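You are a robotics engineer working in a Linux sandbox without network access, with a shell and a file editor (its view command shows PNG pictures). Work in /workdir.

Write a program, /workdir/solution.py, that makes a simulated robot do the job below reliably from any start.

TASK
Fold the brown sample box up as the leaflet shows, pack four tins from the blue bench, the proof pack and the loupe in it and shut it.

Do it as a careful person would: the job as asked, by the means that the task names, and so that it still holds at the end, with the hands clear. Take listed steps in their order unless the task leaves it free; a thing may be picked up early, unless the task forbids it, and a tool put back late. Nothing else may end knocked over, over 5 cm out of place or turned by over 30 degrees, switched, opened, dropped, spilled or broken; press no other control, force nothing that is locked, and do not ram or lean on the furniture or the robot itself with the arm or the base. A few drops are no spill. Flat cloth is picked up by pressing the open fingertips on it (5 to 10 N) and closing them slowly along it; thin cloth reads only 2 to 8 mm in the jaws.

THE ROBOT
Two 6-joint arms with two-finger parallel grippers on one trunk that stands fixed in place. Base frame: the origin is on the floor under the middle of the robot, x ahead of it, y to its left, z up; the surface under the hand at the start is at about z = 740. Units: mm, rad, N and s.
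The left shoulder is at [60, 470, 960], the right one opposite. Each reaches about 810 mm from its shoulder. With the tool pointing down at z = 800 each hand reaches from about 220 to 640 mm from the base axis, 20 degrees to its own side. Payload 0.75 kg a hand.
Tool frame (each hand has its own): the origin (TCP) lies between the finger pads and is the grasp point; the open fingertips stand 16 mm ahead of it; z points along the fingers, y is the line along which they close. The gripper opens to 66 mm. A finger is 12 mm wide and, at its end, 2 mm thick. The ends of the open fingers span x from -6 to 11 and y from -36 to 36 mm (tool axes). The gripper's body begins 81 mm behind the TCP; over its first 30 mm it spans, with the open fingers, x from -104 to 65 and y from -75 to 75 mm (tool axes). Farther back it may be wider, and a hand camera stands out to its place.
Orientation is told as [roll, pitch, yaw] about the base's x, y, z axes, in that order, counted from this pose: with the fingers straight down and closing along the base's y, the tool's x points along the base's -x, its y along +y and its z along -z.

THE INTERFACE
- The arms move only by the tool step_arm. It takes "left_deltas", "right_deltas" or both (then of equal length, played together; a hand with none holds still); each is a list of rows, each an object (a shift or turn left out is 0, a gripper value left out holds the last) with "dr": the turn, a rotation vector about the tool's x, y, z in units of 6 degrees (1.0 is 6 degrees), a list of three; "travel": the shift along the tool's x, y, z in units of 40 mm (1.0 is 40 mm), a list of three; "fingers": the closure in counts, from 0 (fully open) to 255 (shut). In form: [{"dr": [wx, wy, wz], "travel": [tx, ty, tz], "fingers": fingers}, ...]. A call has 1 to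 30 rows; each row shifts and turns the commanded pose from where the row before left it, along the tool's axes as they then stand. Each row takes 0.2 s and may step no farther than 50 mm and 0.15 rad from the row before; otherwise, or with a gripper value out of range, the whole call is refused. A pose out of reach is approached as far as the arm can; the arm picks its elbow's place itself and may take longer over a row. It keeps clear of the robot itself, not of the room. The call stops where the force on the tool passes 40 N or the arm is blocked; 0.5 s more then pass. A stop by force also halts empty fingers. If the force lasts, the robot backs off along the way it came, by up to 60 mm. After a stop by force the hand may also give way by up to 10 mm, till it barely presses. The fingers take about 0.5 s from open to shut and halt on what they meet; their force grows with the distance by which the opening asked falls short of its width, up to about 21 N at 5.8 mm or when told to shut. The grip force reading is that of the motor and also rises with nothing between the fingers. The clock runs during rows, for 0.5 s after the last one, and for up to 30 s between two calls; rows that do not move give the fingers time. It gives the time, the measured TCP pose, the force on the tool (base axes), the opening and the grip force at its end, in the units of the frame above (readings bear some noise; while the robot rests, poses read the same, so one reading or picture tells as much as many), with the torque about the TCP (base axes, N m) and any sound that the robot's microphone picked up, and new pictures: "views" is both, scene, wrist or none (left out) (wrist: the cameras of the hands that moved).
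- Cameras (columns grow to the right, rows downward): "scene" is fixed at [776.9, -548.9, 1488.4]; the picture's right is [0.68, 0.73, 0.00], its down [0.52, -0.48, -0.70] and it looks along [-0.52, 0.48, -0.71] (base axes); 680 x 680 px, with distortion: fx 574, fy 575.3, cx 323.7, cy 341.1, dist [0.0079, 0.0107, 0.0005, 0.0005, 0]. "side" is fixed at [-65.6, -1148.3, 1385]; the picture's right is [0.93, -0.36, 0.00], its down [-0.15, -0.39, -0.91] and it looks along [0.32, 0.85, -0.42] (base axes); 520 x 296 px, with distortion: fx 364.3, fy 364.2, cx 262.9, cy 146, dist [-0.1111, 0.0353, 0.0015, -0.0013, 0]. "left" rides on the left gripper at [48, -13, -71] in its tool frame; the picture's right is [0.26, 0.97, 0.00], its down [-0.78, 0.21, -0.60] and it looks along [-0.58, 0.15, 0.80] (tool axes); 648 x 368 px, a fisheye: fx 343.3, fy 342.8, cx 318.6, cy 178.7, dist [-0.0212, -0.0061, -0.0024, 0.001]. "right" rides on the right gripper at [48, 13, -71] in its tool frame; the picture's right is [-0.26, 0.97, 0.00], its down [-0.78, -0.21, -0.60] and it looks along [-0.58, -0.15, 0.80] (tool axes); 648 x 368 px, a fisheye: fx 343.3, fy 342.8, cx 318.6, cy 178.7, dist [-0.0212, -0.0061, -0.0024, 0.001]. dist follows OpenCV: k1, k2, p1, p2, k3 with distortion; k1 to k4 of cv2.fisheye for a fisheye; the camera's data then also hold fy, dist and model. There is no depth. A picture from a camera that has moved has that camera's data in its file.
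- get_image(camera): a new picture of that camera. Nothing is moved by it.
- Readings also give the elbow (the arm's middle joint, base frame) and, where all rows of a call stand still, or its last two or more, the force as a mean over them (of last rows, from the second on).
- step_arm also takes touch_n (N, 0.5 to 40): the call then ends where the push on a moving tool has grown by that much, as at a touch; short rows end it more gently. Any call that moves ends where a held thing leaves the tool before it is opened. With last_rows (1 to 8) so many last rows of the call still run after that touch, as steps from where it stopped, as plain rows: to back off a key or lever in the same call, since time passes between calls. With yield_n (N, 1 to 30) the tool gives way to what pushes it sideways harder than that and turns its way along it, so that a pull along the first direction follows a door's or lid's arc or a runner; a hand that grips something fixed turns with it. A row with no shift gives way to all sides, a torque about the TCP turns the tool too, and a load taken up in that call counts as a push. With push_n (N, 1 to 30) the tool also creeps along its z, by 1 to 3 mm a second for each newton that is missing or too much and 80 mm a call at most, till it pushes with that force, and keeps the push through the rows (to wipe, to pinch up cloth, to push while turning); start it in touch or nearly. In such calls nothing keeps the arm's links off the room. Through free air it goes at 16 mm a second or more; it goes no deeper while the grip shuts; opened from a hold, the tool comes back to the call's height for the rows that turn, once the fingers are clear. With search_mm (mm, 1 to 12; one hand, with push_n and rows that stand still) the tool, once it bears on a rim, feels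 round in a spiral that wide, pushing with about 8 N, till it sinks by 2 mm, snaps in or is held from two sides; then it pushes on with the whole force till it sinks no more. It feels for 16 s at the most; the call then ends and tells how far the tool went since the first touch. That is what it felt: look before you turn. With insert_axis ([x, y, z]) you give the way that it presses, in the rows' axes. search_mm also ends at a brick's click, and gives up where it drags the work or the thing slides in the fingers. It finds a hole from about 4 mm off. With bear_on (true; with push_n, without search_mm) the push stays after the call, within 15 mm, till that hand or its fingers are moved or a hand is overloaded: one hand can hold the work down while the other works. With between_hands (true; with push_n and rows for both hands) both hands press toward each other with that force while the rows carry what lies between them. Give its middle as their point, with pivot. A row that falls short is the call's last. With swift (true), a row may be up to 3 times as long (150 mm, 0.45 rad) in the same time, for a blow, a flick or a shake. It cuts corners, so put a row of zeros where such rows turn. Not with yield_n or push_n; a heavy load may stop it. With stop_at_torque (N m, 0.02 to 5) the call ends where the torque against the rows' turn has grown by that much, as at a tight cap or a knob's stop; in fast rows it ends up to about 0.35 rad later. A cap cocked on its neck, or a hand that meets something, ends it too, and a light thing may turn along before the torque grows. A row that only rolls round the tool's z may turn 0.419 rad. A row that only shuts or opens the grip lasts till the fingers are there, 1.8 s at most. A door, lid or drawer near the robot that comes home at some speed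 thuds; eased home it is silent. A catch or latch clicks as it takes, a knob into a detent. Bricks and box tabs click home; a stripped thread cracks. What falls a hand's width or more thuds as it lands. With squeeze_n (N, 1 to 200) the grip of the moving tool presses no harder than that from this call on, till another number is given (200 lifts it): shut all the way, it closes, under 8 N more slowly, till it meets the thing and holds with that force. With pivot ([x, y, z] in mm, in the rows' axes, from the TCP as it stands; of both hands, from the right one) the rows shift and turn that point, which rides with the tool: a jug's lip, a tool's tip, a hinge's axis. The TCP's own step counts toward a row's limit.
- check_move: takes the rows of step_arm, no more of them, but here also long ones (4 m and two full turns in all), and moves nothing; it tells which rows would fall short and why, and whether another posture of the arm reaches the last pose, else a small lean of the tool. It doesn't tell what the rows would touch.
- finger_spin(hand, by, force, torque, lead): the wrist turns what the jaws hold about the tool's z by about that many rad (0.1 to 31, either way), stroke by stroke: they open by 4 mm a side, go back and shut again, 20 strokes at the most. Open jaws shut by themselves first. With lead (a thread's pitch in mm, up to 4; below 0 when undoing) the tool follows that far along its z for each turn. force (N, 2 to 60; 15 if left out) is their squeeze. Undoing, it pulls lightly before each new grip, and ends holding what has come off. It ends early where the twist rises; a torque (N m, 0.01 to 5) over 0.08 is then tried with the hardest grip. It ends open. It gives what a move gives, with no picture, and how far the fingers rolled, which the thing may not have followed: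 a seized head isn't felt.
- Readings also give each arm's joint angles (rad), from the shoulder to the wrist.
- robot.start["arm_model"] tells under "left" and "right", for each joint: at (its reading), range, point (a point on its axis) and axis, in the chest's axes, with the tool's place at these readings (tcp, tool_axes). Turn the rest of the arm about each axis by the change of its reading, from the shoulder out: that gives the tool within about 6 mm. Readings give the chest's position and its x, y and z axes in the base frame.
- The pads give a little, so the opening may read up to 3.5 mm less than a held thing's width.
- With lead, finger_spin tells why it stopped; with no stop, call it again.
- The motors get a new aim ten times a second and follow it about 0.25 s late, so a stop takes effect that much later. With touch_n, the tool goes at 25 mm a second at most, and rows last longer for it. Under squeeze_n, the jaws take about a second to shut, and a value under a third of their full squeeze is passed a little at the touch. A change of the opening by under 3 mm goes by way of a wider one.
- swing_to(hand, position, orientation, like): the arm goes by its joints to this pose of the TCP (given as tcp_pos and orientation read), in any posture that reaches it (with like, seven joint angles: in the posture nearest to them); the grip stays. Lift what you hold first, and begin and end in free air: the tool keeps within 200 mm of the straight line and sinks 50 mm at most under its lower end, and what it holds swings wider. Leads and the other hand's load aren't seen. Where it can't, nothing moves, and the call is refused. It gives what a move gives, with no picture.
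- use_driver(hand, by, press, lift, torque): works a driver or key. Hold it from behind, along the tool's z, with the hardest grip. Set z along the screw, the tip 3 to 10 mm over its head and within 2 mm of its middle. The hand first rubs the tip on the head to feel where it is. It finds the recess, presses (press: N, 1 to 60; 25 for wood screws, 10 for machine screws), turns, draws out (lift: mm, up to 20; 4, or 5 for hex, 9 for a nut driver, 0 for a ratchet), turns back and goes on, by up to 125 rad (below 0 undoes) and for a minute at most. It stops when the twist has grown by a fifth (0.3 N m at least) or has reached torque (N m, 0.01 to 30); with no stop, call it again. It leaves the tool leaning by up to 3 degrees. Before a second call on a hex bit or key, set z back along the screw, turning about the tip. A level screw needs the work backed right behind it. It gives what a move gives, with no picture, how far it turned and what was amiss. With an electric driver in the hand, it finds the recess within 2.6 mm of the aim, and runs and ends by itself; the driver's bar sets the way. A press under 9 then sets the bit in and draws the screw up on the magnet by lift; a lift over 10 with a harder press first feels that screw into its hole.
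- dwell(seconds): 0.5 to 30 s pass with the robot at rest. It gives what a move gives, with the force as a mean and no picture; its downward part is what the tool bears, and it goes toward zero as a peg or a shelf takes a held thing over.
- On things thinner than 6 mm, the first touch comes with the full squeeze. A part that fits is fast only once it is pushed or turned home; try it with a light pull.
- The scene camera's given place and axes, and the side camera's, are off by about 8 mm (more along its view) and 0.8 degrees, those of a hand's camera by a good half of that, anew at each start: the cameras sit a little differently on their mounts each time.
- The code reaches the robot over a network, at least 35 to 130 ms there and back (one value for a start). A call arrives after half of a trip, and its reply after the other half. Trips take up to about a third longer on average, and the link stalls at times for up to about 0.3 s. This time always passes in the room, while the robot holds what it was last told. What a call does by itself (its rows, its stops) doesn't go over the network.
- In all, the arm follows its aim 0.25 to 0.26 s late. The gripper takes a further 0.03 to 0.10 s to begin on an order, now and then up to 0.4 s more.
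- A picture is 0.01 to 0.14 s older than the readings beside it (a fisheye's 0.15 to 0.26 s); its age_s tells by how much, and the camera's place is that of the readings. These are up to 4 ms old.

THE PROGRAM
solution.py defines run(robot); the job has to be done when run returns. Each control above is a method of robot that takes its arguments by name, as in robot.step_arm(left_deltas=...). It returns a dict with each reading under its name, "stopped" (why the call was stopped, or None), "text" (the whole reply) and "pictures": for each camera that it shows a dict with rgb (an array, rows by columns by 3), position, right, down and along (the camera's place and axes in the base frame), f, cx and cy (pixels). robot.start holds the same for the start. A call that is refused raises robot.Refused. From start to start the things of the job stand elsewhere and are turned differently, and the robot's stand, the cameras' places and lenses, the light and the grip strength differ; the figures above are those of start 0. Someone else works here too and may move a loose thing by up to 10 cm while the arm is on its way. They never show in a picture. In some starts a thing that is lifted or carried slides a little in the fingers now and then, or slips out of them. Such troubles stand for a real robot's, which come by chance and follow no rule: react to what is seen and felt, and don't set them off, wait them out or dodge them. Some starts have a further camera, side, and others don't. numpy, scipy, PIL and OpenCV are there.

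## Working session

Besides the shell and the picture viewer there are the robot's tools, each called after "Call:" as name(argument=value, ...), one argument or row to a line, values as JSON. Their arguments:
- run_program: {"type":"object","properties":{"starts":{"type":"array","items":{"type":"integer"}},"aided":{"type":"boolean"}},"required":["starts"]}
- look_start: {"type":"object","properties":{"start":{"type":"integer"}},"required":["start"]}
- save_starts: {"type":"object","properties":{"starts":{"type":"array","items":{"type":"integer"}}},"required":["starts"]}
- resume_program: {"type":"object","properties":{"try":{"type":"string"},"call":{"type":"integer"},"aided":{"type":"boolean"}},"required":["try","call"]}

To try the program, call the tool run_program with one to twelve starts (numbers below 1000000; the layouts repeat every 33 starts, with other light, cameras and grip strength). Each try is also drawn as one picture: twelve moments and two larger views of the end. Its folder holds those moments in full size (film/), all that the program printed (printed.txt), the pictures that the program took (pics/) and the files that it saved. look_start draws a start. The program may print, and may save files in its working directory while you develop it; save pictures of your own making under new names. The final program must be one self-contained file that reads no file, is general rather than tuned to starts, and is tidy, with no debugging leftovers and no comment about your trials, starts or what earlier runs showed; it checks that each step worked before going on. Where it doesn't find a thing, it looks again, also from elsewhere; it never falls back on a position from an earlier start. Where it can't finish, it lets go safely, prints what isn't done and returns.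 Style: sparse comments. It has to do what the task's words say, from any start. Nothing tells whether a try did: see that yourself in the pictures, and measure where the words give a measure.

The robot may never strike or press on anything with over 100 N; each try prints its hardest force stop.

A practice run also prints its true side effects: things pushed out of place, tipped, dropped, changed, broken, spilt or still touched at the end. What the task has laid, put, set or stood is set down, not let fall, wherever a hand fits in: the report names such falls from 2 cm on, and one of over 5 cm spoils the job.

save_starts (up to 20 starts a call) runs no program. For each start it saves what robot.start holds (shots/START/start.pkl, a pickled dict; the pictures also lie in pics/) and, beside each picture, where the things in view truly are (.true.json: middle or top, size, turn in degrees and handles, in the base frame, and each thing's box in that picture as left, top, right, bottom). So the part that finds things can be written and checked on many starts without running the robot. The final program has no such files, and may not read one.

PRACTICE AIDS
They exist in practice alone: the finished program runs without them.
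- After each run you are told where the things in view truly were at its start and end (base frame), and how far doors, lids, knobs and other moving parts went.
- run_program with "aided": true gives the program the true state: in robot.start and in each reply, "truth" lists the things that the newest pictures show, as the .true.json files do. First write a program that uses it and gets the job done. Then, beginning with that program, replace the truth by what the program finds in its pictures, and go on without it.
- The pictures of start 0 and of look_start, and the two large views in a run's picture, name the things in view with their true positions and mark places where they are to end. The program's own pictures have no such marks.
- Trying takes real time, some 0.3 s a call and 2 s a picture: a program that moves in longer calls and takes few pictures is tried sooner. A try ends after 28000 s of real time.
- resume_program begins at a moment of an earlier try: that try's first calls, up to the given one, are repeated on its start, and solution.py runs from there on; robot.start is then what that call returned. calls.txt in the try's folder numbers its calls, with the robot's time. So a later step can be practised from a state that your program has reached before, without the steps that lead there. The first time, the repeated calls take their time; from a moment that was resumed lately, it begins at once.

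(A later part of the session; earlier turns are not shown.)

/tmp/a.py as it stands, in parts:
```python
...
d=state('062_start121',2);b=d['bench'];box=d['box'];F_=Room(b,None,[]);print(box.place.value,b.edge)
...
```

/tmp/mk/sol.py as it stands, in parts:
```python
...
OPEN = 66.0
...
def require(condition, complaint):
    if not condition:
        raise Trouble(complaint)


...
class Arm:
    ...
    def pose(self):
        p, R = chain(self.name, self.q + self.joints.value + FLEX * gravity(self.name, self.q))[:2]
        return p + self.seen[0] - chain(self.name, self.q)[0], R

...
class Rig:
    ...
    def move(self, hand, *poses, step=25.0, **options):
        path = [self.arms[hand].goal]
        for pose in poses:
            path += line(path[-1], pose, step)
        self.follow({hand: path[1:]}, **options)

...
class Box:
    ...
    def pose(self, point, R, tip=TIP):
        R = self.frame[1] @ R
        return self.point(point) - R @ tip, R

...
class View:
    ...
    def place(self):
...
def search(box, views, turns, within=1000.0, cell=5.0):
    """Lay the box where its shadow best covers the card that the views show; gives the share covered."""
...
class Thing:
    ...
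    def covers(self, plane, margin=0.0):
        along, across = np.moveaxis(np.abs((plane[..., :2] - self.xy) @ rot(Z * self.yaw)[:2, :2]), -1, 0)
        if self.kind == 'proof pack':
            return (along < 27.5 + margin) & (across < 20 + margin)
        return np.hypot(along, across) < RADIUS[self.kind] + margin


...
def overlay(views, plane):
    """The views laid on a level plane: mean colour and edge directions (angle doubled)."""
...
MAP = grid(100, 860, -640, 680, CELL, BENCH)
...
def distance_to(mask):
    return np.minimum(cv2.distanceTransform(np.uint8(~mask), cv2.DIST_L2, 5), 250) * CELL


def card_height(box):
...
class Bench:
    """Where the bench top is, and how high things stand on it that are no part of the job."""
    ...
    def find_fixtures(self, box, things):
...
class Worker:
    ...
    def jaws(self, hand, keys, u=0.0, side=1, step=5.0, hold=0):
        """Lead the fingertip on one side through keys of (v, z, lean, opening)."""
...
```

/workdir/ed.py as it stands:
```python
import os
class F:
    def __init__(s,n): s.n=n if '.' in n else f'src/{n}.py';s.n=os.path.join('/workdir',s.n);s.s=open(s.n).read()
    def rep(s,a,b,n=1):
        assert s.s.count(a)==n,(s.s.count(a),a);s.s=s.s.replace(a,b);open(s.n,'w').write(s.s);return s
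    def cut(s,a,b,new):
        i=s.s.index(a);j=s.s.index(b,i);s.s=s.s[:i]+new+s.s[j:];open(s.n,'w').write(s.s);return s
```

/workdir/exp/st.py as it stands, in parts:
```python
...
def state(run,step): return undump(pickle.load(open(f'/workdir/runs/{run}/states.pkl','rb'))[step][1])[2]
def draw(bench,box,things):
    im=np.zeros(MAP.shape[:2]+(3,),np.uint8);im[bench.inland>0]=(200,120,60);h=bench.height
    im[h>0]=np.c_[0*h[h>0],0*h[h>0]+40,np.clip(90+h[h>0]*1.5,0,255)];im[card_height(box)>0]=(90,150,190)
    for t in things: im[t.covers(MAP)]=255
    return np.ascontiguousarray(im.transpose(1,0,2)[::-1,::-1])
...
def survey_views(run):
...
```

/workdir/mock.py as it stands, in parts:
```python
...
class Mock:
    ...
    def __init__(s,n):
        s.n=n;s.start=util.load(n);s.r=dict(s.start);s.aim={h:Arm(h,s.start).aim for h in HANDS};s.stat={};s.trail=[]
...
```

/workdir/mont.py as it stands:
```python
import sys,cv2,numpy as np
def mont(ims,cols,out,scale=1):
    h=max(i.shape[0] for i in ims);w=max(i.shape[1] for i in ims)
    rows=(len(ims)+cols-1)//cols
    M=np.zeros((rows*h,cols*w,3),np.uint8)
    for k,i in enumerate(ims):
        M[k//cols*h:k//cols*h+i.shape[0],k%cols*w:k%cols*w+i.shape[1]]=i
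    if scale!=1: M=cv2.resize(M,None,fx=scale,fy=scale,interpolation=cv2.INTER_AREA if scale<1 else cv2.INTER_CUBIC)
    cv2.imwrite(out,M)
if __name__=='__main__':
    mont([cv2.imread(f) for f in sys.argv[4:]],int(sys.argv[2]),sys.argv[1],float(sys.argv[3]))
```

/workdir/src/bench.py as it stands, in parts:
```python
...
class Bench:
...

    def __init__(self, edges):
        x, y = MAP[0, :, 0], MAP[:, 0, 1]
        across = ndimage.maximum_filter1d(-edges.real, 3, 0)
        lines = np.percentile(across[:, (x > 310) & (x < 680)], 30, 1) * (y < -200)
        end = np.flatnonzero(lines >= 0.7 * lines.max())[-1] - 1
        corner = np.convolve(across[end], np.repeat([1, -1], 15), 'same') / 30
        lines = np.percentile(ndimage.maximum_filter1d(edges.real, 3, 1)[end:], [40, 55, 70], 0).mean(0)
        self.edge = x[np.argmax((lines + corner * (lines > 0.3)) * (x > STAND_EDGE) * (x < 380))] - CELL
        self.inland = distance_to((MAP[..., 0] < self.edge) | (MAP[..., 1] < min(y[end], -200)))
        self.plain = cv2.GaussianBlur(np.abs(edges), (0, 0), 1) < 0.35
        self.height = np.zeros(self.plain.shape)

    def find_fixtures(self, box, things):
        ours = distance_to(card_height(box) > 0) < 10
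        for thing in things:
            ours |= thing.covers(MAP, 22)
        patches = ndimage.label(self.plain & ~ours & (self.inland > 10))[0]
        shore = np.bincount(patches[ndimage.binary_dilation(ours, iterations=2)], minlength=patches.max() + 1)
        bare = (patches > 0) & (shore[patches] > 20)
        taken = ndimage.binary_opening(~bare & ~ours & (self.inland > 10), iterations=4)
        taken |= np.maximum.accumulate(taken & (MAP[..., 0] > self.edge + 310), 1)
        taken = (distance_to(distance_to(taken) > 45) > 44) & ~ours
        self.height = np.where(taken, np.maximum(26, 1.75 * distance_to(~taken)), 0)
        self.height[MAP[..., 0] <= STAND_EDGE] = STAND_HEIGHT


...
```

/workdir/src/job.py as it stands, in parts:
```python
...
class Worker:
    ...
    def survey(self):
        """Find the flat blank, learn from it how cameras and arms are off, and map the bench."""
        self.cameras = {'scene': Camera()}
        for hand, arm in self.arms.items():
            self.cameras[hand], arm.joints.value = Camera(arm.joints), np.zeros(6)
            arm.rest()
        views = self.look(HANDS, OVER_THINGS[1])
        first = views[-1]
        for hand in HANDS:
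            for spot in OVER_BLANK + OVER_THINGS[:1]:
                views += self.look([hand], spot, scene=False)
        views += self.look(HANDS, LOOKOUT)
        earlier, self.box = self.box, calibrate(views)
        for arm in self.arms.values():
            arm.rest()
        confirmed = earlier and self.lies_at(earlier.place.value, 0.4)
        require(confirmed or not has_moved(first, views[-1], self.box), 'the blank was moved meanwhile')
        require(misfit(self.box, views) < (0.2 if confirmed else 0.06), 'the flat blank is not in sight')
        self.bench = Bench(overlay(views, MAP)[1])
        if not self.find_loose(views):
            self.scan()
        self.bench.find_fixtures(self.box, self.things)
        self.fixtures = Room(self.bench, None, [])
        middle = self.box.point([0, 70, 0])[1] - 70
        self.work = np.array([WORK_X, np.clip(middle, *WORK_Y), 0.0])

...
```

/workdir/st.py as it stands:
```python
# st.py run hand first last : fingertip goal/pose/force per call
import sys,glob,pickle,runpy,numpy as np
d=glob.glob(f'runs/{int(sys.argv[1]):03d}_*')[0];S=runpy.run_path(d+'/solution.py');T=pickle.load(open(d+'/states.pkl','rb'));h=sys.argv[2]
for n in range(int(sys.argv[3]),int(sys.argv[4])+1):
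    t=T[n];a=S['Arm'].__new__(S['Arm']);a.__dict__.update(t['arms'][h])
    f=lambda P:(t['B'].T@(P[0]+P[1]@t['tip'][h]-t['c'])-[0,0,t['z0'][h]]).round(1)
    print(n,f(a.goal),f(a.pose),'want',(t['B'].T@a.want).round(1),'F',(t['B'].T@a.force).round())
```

```bash
cd /workdir && sed -n 296,340p src/job.py; cat exp/s2.py; cat exp/r1.py
```

```text
            require(arm.opening > width - 8, f'the {thing.kind} slipped out')
            require(arm.pose[0][2] < pose[0][2] + 9, f'the {thing.kind} came down on something')
            self.rig.move(hand, opening=width + 7, hold=3)
            self.rig.move(hand, lifted(pose, 24), lifted(pose, 55), step=12)
            self.rig.move(hand, self.aloft(hand, pose))

        poses = [holding(xy, lift, R) for xy, lift in [(thing.xy, route[0][1])] + route[1:]]
        try:
            self.rig.move(hand, poses[0], step=12, carrying=True)
            self.rig.move(hand, *poses[1:], lifted(end, poses[-1][0][2] - end[0][2]), carrying=True)
            set_down(end)
        except Trouble:
            self.rig.wait(0.5)
            if arm.asked == 0 and arm.opening > width - 8:
                arm.rest()
                nearest = np.argmin([np.linalg.norm((pose[0] - arm.goal[0])[:2]) for pose in poses])
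                self.rig.move(hand, lifted(arm.goal, poses[nearest][0][2] - arm.goal[0][2]), *poses[nearest::-1])
                set_down(holding(thing.xy, 0, R))
            raise

    def clear(self, zone):
        """Put the things that lie in a zone of the map aside."""
        away = distance_to(zone)
        for thing in sorted(self.things, key=lambda thing: -away[cells(thing.xy)]):
            if not (zone & thing.covers(MAP)).any():
                continue
            hand, room, radius = self.hand_for(thing), self.room(thing), RADIUS[thing.kind]
            free = (away > radius + 6) & (self.bench.inland > radius + 8)
            for gap, R in itertools.product((24, 8), self.grips(thing, room)[:12:3]):
                ends = room.fits(bulk(R, OPEN), 8, (free & (room.gaps[0] > radius + gap))[cells(NODES)])
                route = room.route(hand, thing, R, ends)
                if route:
                    break
            require(route, f'there is no room to put the {thing.kind} aside')
            R = self.pick(thing, R)
            self.bring(thing, R, route, holding(route[-1][0], -0.8, R))
            thing.xy = route[-1][0]

    def berth(self, thing, R, room, over):
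        """The pose at which the thing and the opened fingers have the most room in the box."""
        hand, options = self.hand_for(thing), []
        spots = grid(-60, 61, -37, 42, 4, 0).reshape(-1, 3)
        liking = (-0.2 * np.linalg.norm(spots[:, None, :2] - SLOTS, axis=-1).min(1)
                  - 3 * (spots[:, 1] * SIGN[hand] > 0) + (np.abs(spots[:, 0]) < 20))
        spots = self.box.point(spots)
exec(open('exp/st.py').read())
def first_views(run):
    P=[]
    for n,h,p in pics(run,1,40):
        P.append((h,p))
        if len(P)>20 and sum(h=='scene' for h,_ in P)>=2 and sum(h!='scene' for h,_ in P)>=24: break
    cams={h:Camera(Unknown([.02,.008,.008,.025,.03,.03])) for h in HANDS}|{'scene':Camera()}
    return [View(cams[h],p,fake_arm(h,p) if h in HANDS else None) for h,p in P],cams
def show(v,box):
    im=v.picture['rgb'][...,::-1].copy();k=np.dstack([(v.kind*100+128).astype(np.uint8)]*3)
    for q in v.project(box.shape()[0]): cv2.circle(im,tuple(q.astype(int)),1,(0,255,0))
    for q in v.edges[3]: cv2.circle(k,tuple(q.astype(int)),1,(0,0,255))
    return [cv2.resize(i,(648,368)) for i in (im,k)]
def rec_views(run,call,step=1):
    R=[r for r in pickle.load(open(f'runs/{run}/rec.pkl','rb')) if r[0]>=call][0];d=state(run,step);V=[]
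    for a in d['arms'].values(): a.read(R[5])
    h0=[h for h in R[4] if h in HANDS and h in (R[1][0] if R[1] and not isinstance(R[1][0],dict) else HANDS)]
    f=[f for f in glob.glob(f'runs/{run}/pics/*_{h0[0]}.json') if (lambda p:np.allclose(p['position'],R[4][h0[0]]['position'],atol=.06) and abs(p['age_s']-R[4][h0[0]]['age_s'])<1e-6)(json.load(open(f)))][0]
    n=int(os.path.basename(f).split('_')[0])
    return [View(d['cameras'][h],p,d['arms'].get(h)) for _,h,p in pics(run,n,n) if h in h0+['scene']],undump(R[3]),R
def crop(v,box,pts=None,size=330):
    px=v.project(box.shape()[0]);P=px if pts is None else v.project(box.point(pts));c=(P.min(0)+P.max(0))/2;k=size/(np.ptp(P,axis=0).max()+20)
    M=np.array([[k,0,size/2-k*c[0]],[0,k,size/2-k*c[1]]]);W=lambda i:cv2.warpAffine(i,M,(size,size))
    im=W(v.picture['rgb'][...,::-1].copy());kd=W(np.dstack([(v.kind*100+128).astype(np.uint8)]*3))
    for q in px@M[:,:2].T+M[:,2]: cv2.circle(im,tuple(q.astype(int)),1,(0,255,0),-1)
    if v.edges:
        for q in v.edges[3]@M[:,:2].T+M[:,2]: cv2.circle(kd,tuple(q.astype(int)),1,(0,0,255),-1)
    return np.vstack([im,kd])
NEAR=999
def roll_inner_wall(self):
    def behind(front, off=0):
        _, v, z = [0, -END - off, CARD / 2] + 45.4 * raised(front, -Y) + 37 * raised(front + fold + 14 - off, -Y)
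        return v, z, -15, OPEN
    SPY[0]='both'
    arm, first, fold = self.arms['right'], self.box['front'], self.box['top'] + self.box['inner']
    self.pin('left', (0, 68, CARD), opening=40)
    self.rig.fly({'right': lifted(self.jaw_pose(0, *behind(first, 14)), 45)}, opening=OPEN)
    self.jaws('right', [behind(first, 14)], step=12)
    for k in [*map(behind, np.linspace(first, max(first, 125 - fold), 5))][2:]+KEYS:
        arm.want=-Z*(k[4] if len(k)>4 else 0);log('KEY',f0(k))
        self.jaws('right', [k[:4]],step=3,hold=2)
    raise Trouble('end')
Folder.roll_inner_wall=roll_inner_wall
KEYS=[(-56,60,-15,66),(-53,53,-15,66,3),(-56,48,-15,66,5),(-59,45,-15,66,5),(-50,45,-15,66,5),(-58,41,-15,66,5),(-48,41,-15,66,5),(-45,36,-8,43,4)]
```

```bash
cd /workdir && python3 - <<'E'
from ed import F
j=F('job')
j.rep("""                search(box, views, before[2] + np.radians(np.arange(-45, 46, 3)))
                search(box, views, box.place.value[2] + np.radians(np.arange(-6, 7, 3)))
""","""                search(box, views, np.arange(-45, 46, 3))
                search(box, views, np.arange(-6, 7, 3))
""")
j.rep("""        self.jaws('right', [*map(behind, np.linspace(first, max(first, 125 - fold), 5)),
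                            (-53, 60, -15, OPEN), (-48, 53, -15, OPEN), (-46, 46, -15, OPEN)])
        keys = [(-44, 41, -11, 54), (-43, 36, -8, 43), (-47, 26, -4, 38), (-53, 16, 0, 31), (-55, 9, 0, 27)]
        for push in (4, 7, 10):
""","""        self.jaws('right', [*map(behind, np.linspace(first, max(first, 122 - fold), 5)), (-57, 60, -15, OPEN)])
        arm.want = -3 * Z
        self.jaws('right', [(-54, 53, -15, OPEN)], step=3)
        keys = [(-56, 48, -15, OPEN), (-60, 45, -15, OPEN), (-52, 43, -12, 48), (-46, 38, -9, 43), (-47, 26, -4, 38),
                (-53, 16, 0, 31), (-55, 9, 0, 27)]
        for push in (5, 7, 10):
""")
j.rep("name: (rest if held else 0, 0, 96)})\n        require(self.box[name] > enough","name: (rest, rest - 16, 96) if held else (0, 0, 96)})\n        require(self.box[name] > enough")
j.rep("self.rig.move(hand, pose(way[-1], 60), step=10)","self.rig.move(hand, pose(way[-1], 60), step=5)")
E
cat exp/st.py; ls runs | tail -30; grep -n KEY -A3 runs/064*/log.txt | head -80; cat kl.sh
```

```text
import pickle,zlib,io,sys
sys.path.insert(0,'/workdir')
src=''.join(open(f'/workdir/src/{f}.py').read() for f in('kin','arms','sight','things','bench','job'))
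exec(compile(src,'prog','exec'))
class U(pickle.Unpickler):
    def persistent_load(s,n): return globals()[n]
def undump(b): return U(io.BytesIO(zlib.decompress(b))).load()
def state(run,step): return undump(pickle.load(open(f'/workdir/runs/{run}/states.pkl','rb'))[step][1])[2]
def draw(bench,box,things):
    im=np.zeros(MAP.shape[:2]+(3,),np.uint8);im[bench.inland>0]=(200,120,60);h=bench.height
    im[h>0]=np.c_[0*h[h>0],0*h[h>0]+40,np.clip(90+h[h>0]*1.5,0,255)];im[card_height(box)>0]=(90,150,190)
    for t in things: im[t.covers(MAP)]=255
    return np.ascontiguousarray(im.transpose(1,0,2)[::-1,::-1])
import glob,json,os,types
from PIL import Image
from mont import mont
np.set_printoptions(suppress=True,linewidth=190)
def fake_arm(h,p,opening=66):
    s=-SIGN[h];M=Rot.from_matrix(np.c_[[.2588*s,.9659,0],[-.777,.208*s,-.595],[-.575,.154*s,.804]]).as_matrix()
    R=Rot.from_matrix(np.c_[p['right'],p['down'],p['along']]).as_matrix()@M.T;t=np.array(p['position'])-R@[48,-13*s,-71]
    return types.SimpleNamespace(name=h,q=inverse(h,t,R),seen=(t,R),opening=opening)
def pics(run,lo=1,hi=9999):
    for f in sorted(glob.glob(f'/workdir/runs/{run}/pics/*.png')):
        n,h=os.path.basename(f)[:-4].split('_')
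        if lo<=int(n)<=hi and h!='side':
            p=json.load(open(f[:-4]+'.json'));p['rgb']=np.array(Image.open(f).convert('RGB'));yield int(n),h,p
def survey_views(run):
    cache=f'/workdir/runs/{run}/survey.pkl';P=[]
    for n,h,p in pics(run):
        P.append((h,p))
        if run[:3]!='046' and h=='scene' and len(P)>5: break
    if os.path.exists(f'/workdir/runs/{run}/states.pkl'):
        d=state(run,1);cams,box,things=d['cameras'],d['box'],d['things']
    elif os.path.exists(cache): cams,box,things=pickle.load(open(cache,'rb'))
    else:
        cams={h:Camera(Unknown([.02,.008,.008,.025,.03,.03])) for h in HANDS}|{'scene':Camera()}
        V=[View(cams[h],p,fake_arm(h,p) if h in HANDS else None) for h,p in P];box=calibrate(V)
        things=find_things(V,WHOLE_BENCH)[:6];pickle.dump((cams,box,things),open(cache,'wb'))
    return [View(cams[h],p,fake_arm(h,p) if h in HANDS else None) for h,p in P],box,things
055_start103
055_start105
055_start106
056_start105
057_start105
058_start100
059_start105
060_start105
061_start108
061_start109
061_start110
061_start113
061_start114
061_start116
061_start117
061_start118
061_start120
061_start122
062_start118
062_start119
062_start121
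062_start124
062_start125
062_start126
062_start127
062_start128
062_start129
062_start130
063_start119
064_start119
4:KEY (-89,72,-15,66)
5-285 661s roll_inner_wall:11>jaws:7 R(-0,-121,64) e(4.3,-1.9,-1.9) F(-8,-8,1) w65.6 | box 370 -1 741 y1 t0 fbe=87 ffe=74 front=58 inner=2 nbe=86 nfe=75 top=59
6:KEY (-76,72,-15,66)
7-286 663s roll_inner_wall:11>jaws:7 R(-0,-108,64) e(4.2,-3.1,-1.7) F(-8,-10,1) w65.6 | box 370 -1 741 y1 t0 fbe=87 ffe=81 front=68 inner=2 nbe=86 nfe=80 top=59
8:KEY (-63,70,-15,66)
9-287 665s roll_inner_wall:11>jaws:7 R(-0,-95,62) e(4.3,-3.6,-1.6) F(-8,-10,3) w65.6 | box 370 -1 741 y1 t0 fbe=87 ffe=93 front=78 inner=3 nbe=86 nfe=92 top=59
10:KEY (-56,60,-15,66)
11-288 667s roll_inner_wall:11>jaws:7 R(-0,-88,51) e(4.1,0.0,1.1) F(-5,-8,6) w65.9 | box 370 0 741 y1 t0 fbe=87 ffe=103 front=85 inner=5 nbe=86 nfe=101 top=66
12:KEY (-53,53,-15,66,3)
13-289 669s roll_inner_wall:11>jaws:7 R(-0,-85,44) e(3.9,0.4,-0.1) F(-3,-6,8) w65.9 | box 370 0 741 y1 t0 fbe=87 ffe=99 front=85 inner=8 nbe=86 nfe=97 top=77
14:KEY (-56,48,-15,66,5)
15-290 670s roll_inner_wall:11>jaws:7 R(-0,-88,39) e(3.5,0.4,-0.7) F(3,3,9) w65.9 | box 370 0 741 y1 t0 fbe=87 ffe=89 front=81 inner=10 nbe=86 nfe=89 top=88
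16:KEY (-59,45,-15,66,5)
17-291 672s roll_inner_wall:11>jaws:7 R(-0,-91,36) e(3.4,3.2,-0.7) F(4,5,10) w65.9 | box 370 -1 741 y1 t0 fbe=87 ffe=89 front=80 inner=10 nbe=86 nfe=89 top=95
18:KEY (-50,45,-15,66,5)
19-292 674s roll_inner_wall:11>jaws:7 R(-0,-82,36) e(4.6,-3.2,-2.1) F(-7,-10,11) w65.9 | box 370 0 741 y1 t0 fbe=87 ffe=89 front=81 inner=14 nbe=86 nfe=89 top=93
20:KEY (-58,41,-15,66,5)
21-293 675s roll_inner_wall:11>jaws:7 R(-0,-90,32) e(3.1,3.3,2.8) F(8,10,0) w65.9 | box 370 0 741 y1 t0 fbe=87 ffe=89 front=81 inner=11 nbe=86 nfe=89 top=94
22:KEY (-48,41,-15,66,5)
23-294 677s roll_inner_wall:11>jaws:7 R(-0,-80,32) e(4.0,-2.9,-0.4) F(-6,-9,10) w65.9 | box 370 0 741 y1 t0 fbe=87 ffe=89 front=82 inner=20 nbe=86 nfe=89 top=91
24:KEY (-45,36,-8,43,4)
25-295 679s roll_inner_wall:11>jaws:7 R(-0,-66,33) e(4.5,-1.9,-0.6) F(-6,-9,9) w42.9 | box 370 0 741 y1 t0 fbe=87 ffe=89 front=83 inner=30 nbe=86 nfe=89 top=87
26-  TROUBLE end
r=$(ls -d runs/* | tail -1); grep -A${1:-1} KEY $r/log.txt | grep -v '^--' | sed -E 's/^[0-9]+ [0-9]+s [^ ]+ //; s/R\([^)]*\) //; s/box [0-9-]+ [0-9-]+ [0-9]+ y[-0-9]+ t[0-9]+//; s/ [nf]be=[0-9]+//g; s/STOP stopped[^|]*/STOP /' | tr '\n' ' ' | sed 's/KEY/\n/g'; echo
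```

```bash
cd /workdir && cat exp/s2.py - > /tmp/a.py <<'E'
ims=[]
for r in sorted(glob.glob('runs/06[12]_*/states.pkl'))+sorted(glob.glob('runs/055_*/states.pkl'))[:2]:
    r=r.split('/')[1]
    try: d=state(r,1)
    except Exception as e: print(r,e);continue
    im=draw(d['bench'],d['box'],d['things'])
    pl=np.ascontiguousarray((~d['bench'].plain).T[::-1,::-1])
    im[pl]=im[pl]//2
    cv2.putText(im,r,(5,370),0,0.6,(255,255,255));ims.append(cv2.resize(im,None,fx=.7,fy=.7,interpolation=cv2.INTER_AREA))
while len(ims)%4: ims.append(ims[0]*0)
cv2.imwrite('view/a.png',np.vstack([np.hstack(ims[i:i+4]) for i in range(0,len(ims),4)]))
E
python3 - < /tmp/a.py
```

```text
(no output)
```

View /workdir/view/a.png

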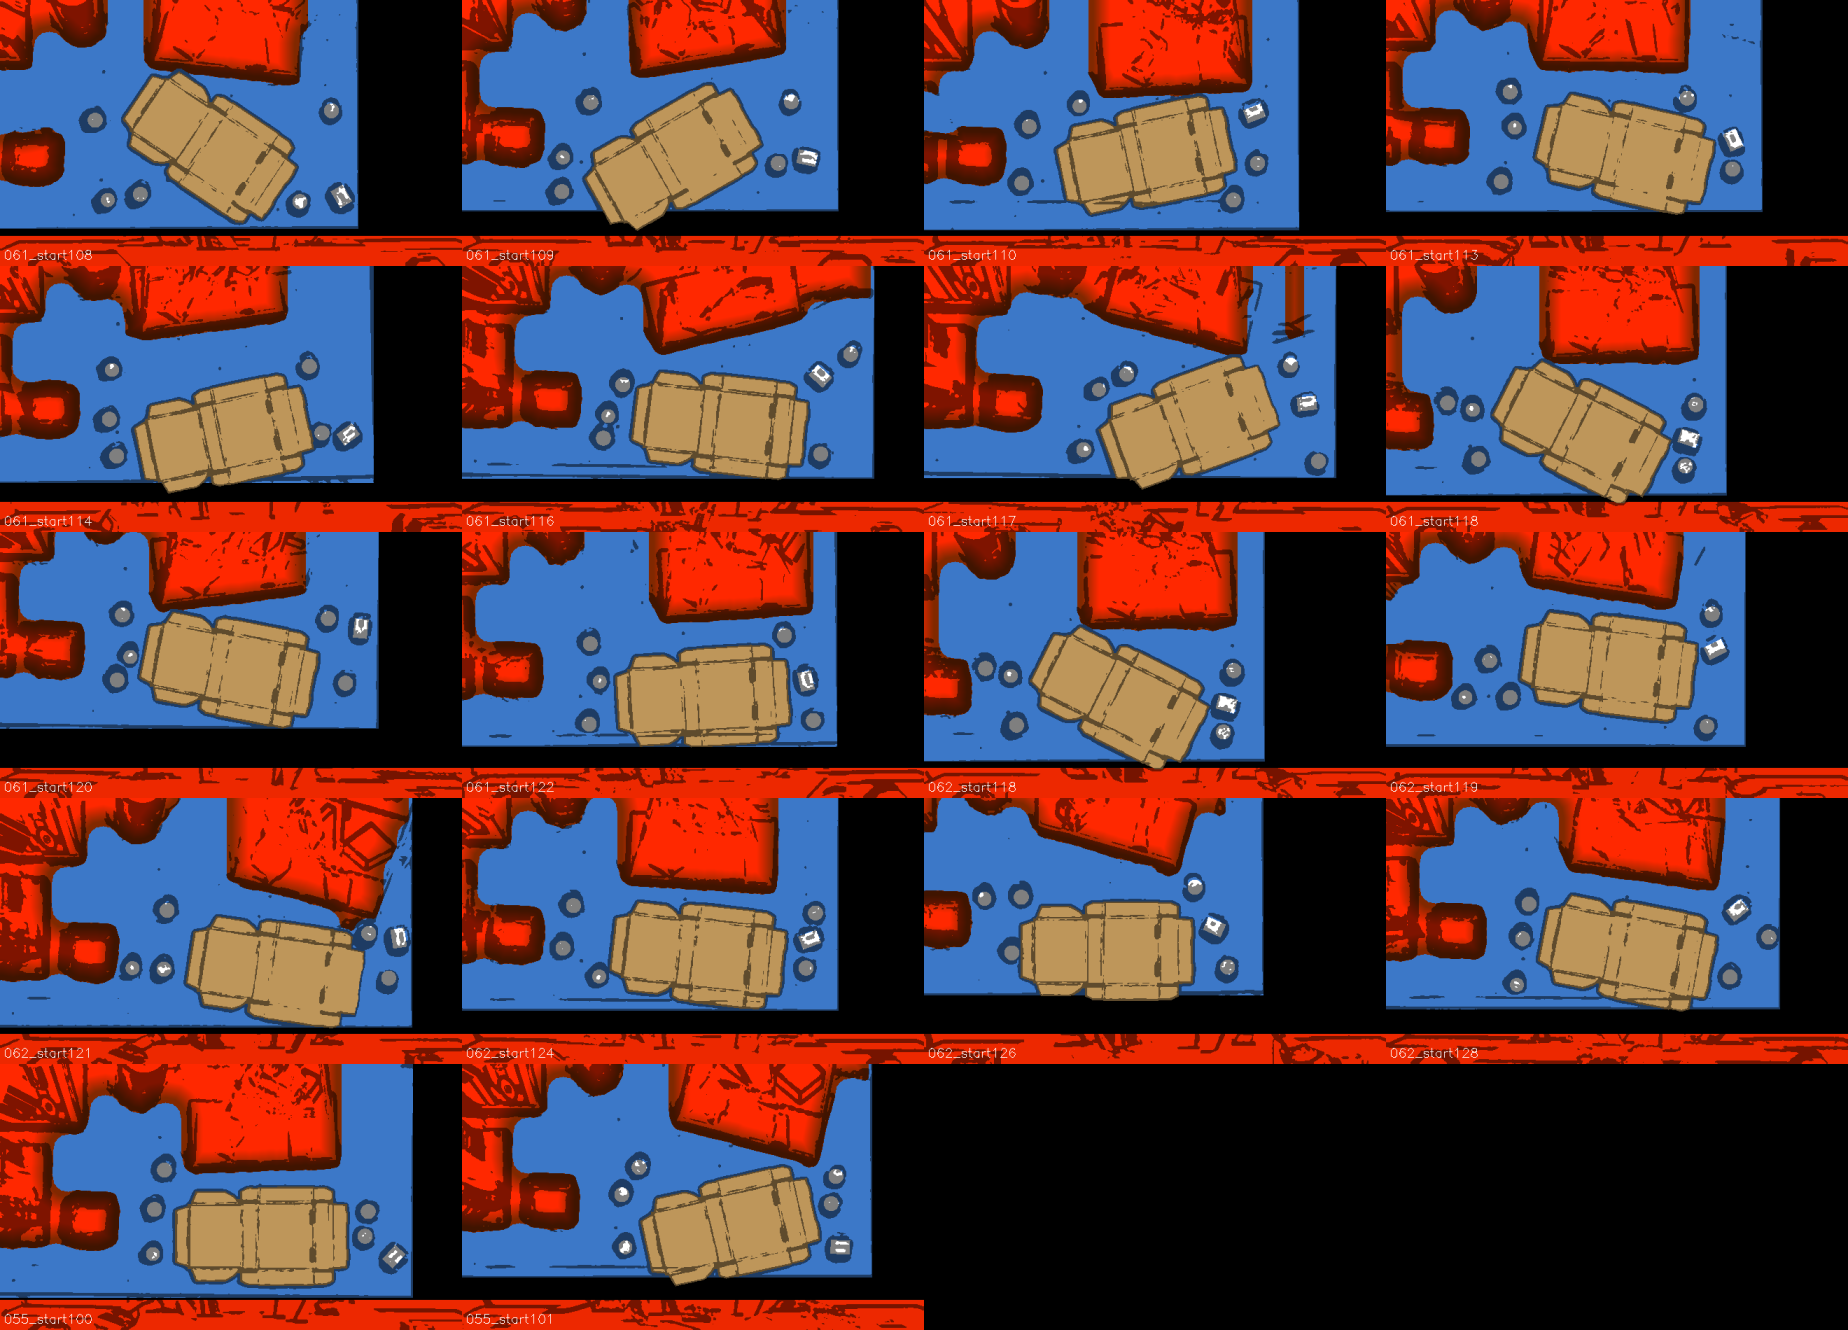

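```bash
cd /workdir && cat exp/s2.py - > /tmp/a.py <<'E'
d=state('062_start121',1);b=d['bench'];box=d['box'];things=d['things']
ours = distance_to(card_height(box) > 0) < 10
for thing in things: ours |= thing.covers(MAP, 22)
V,_,_=survey_views('062_start121')
col,ed=overlay(V,MAP)
T=lambda a:np.ascontiguousarray(a.swapaxes(0,1)[::-1,::-1])[100:260,420:620]
im=np.dstack([b.plain*255,ours*150,(b.height>0)*255]).astype(np.uint8)
cv2.imwrite('view/a.png',cv2.resize(np.hstack([T(im),T(np.clip(col[...,::-1],0,255).astype(np.uint8))]),None,fx=3,fy=3))
E
python3 - < /tmp/a.py
```

```text
(no output)
```

View /workdir/view/a.png

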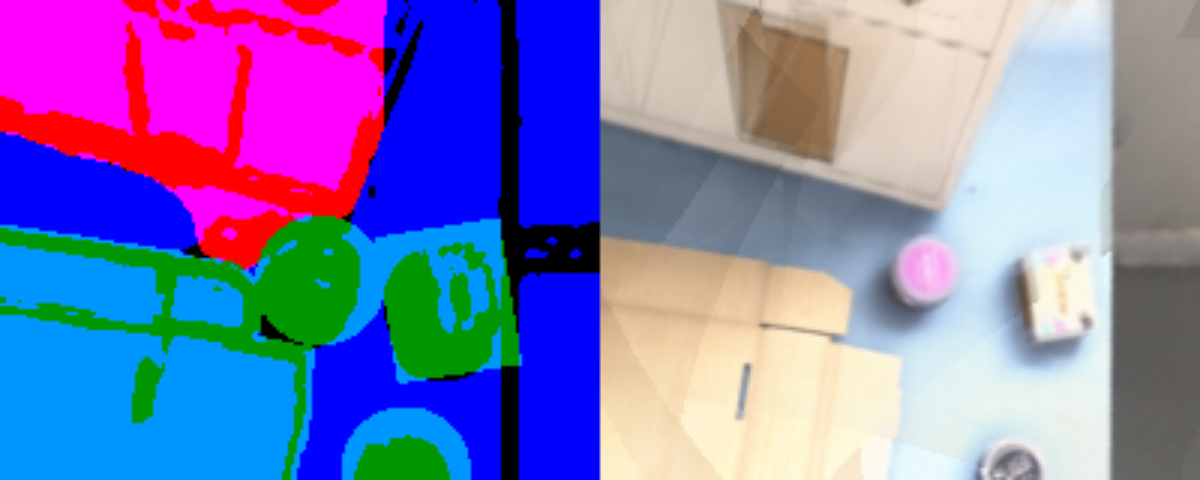

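```bash
cd /workdir && python3 - <<'E'
from ed import F
b=F('bench')
b.rep("    def __init__(self, edges):\n        x, y = MAP","    def __init__(self, colour, edges):\n        x, y = MAP")
b.rep("""        self.height = np.zeros(self.plain.shape)
""","""        self.blue = colour[..., 2] > 1.25 * colour[..., 0] + 5
        self.height = np.zeros(self.plain.shape)
""")
b.rep("binary_opening(~bare & ~ours & (self.inland > 10), iterations=4)","binary_opening(~(bare | ours | self.blue) & (self.inland > 10), iterations=4)")
F('job').rep("Bench(overlay(views, MAP)[1])","Bench(*overlay(views, MAP))")
E
grep -n "Bench" mock.py; cat exp/s2.py - > /tmp/a.py <<'E'
ims=[]
for r in sorted(glob.glob('runs/06[12]_*/states.pkl'))[:16]:
    r=r.split('/')[1]
    V,box,things=survey_views(r)
    col,ed=overlay(V,MAP);b=Bench(col,ed);b.find_fixtures(box,things)
    T=lambda a:np.ascontiguousarray(a.swapaxes(0,1)[::-1,::-1])
    im=T(np.clip(col[...,::-1],0,255).astype(np.uint8))
    for m,c in ((state(r,1)['bench'].height>0,(0,255,0)),(b.height>0,(0,0,255))):
        cv2.drawContours(im,cv2.findContours(T(m.astype(np.uint8)),cv2.RETR_LIST,cv2.CHAIN_APPROX_NONE)[0],-1,c)
    cv2.putText(im,r,(5,370),0,0.6,(255,255,255));ims.append(cv2.resize(im,None,fx=.7,fy=.7,interpolation=cv2.INTER_AREA))
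while len(ims)%4: ims.append(ims[0]*0)
cv2.imwrite('view/a.png',np.vstack([np.hstack(ims[i:i+4]) for i in range(0,len(ims),4)]))
E
python3 - < /tmp/a.py
```

```text
23:            d=pickle.load(open('shots/benches.pkl','rb'))[s.n];g.bench=Bench.__new__(Bench);vars(g.bench).update(d);g.fixtures=Room(g.bench,None,[])
```

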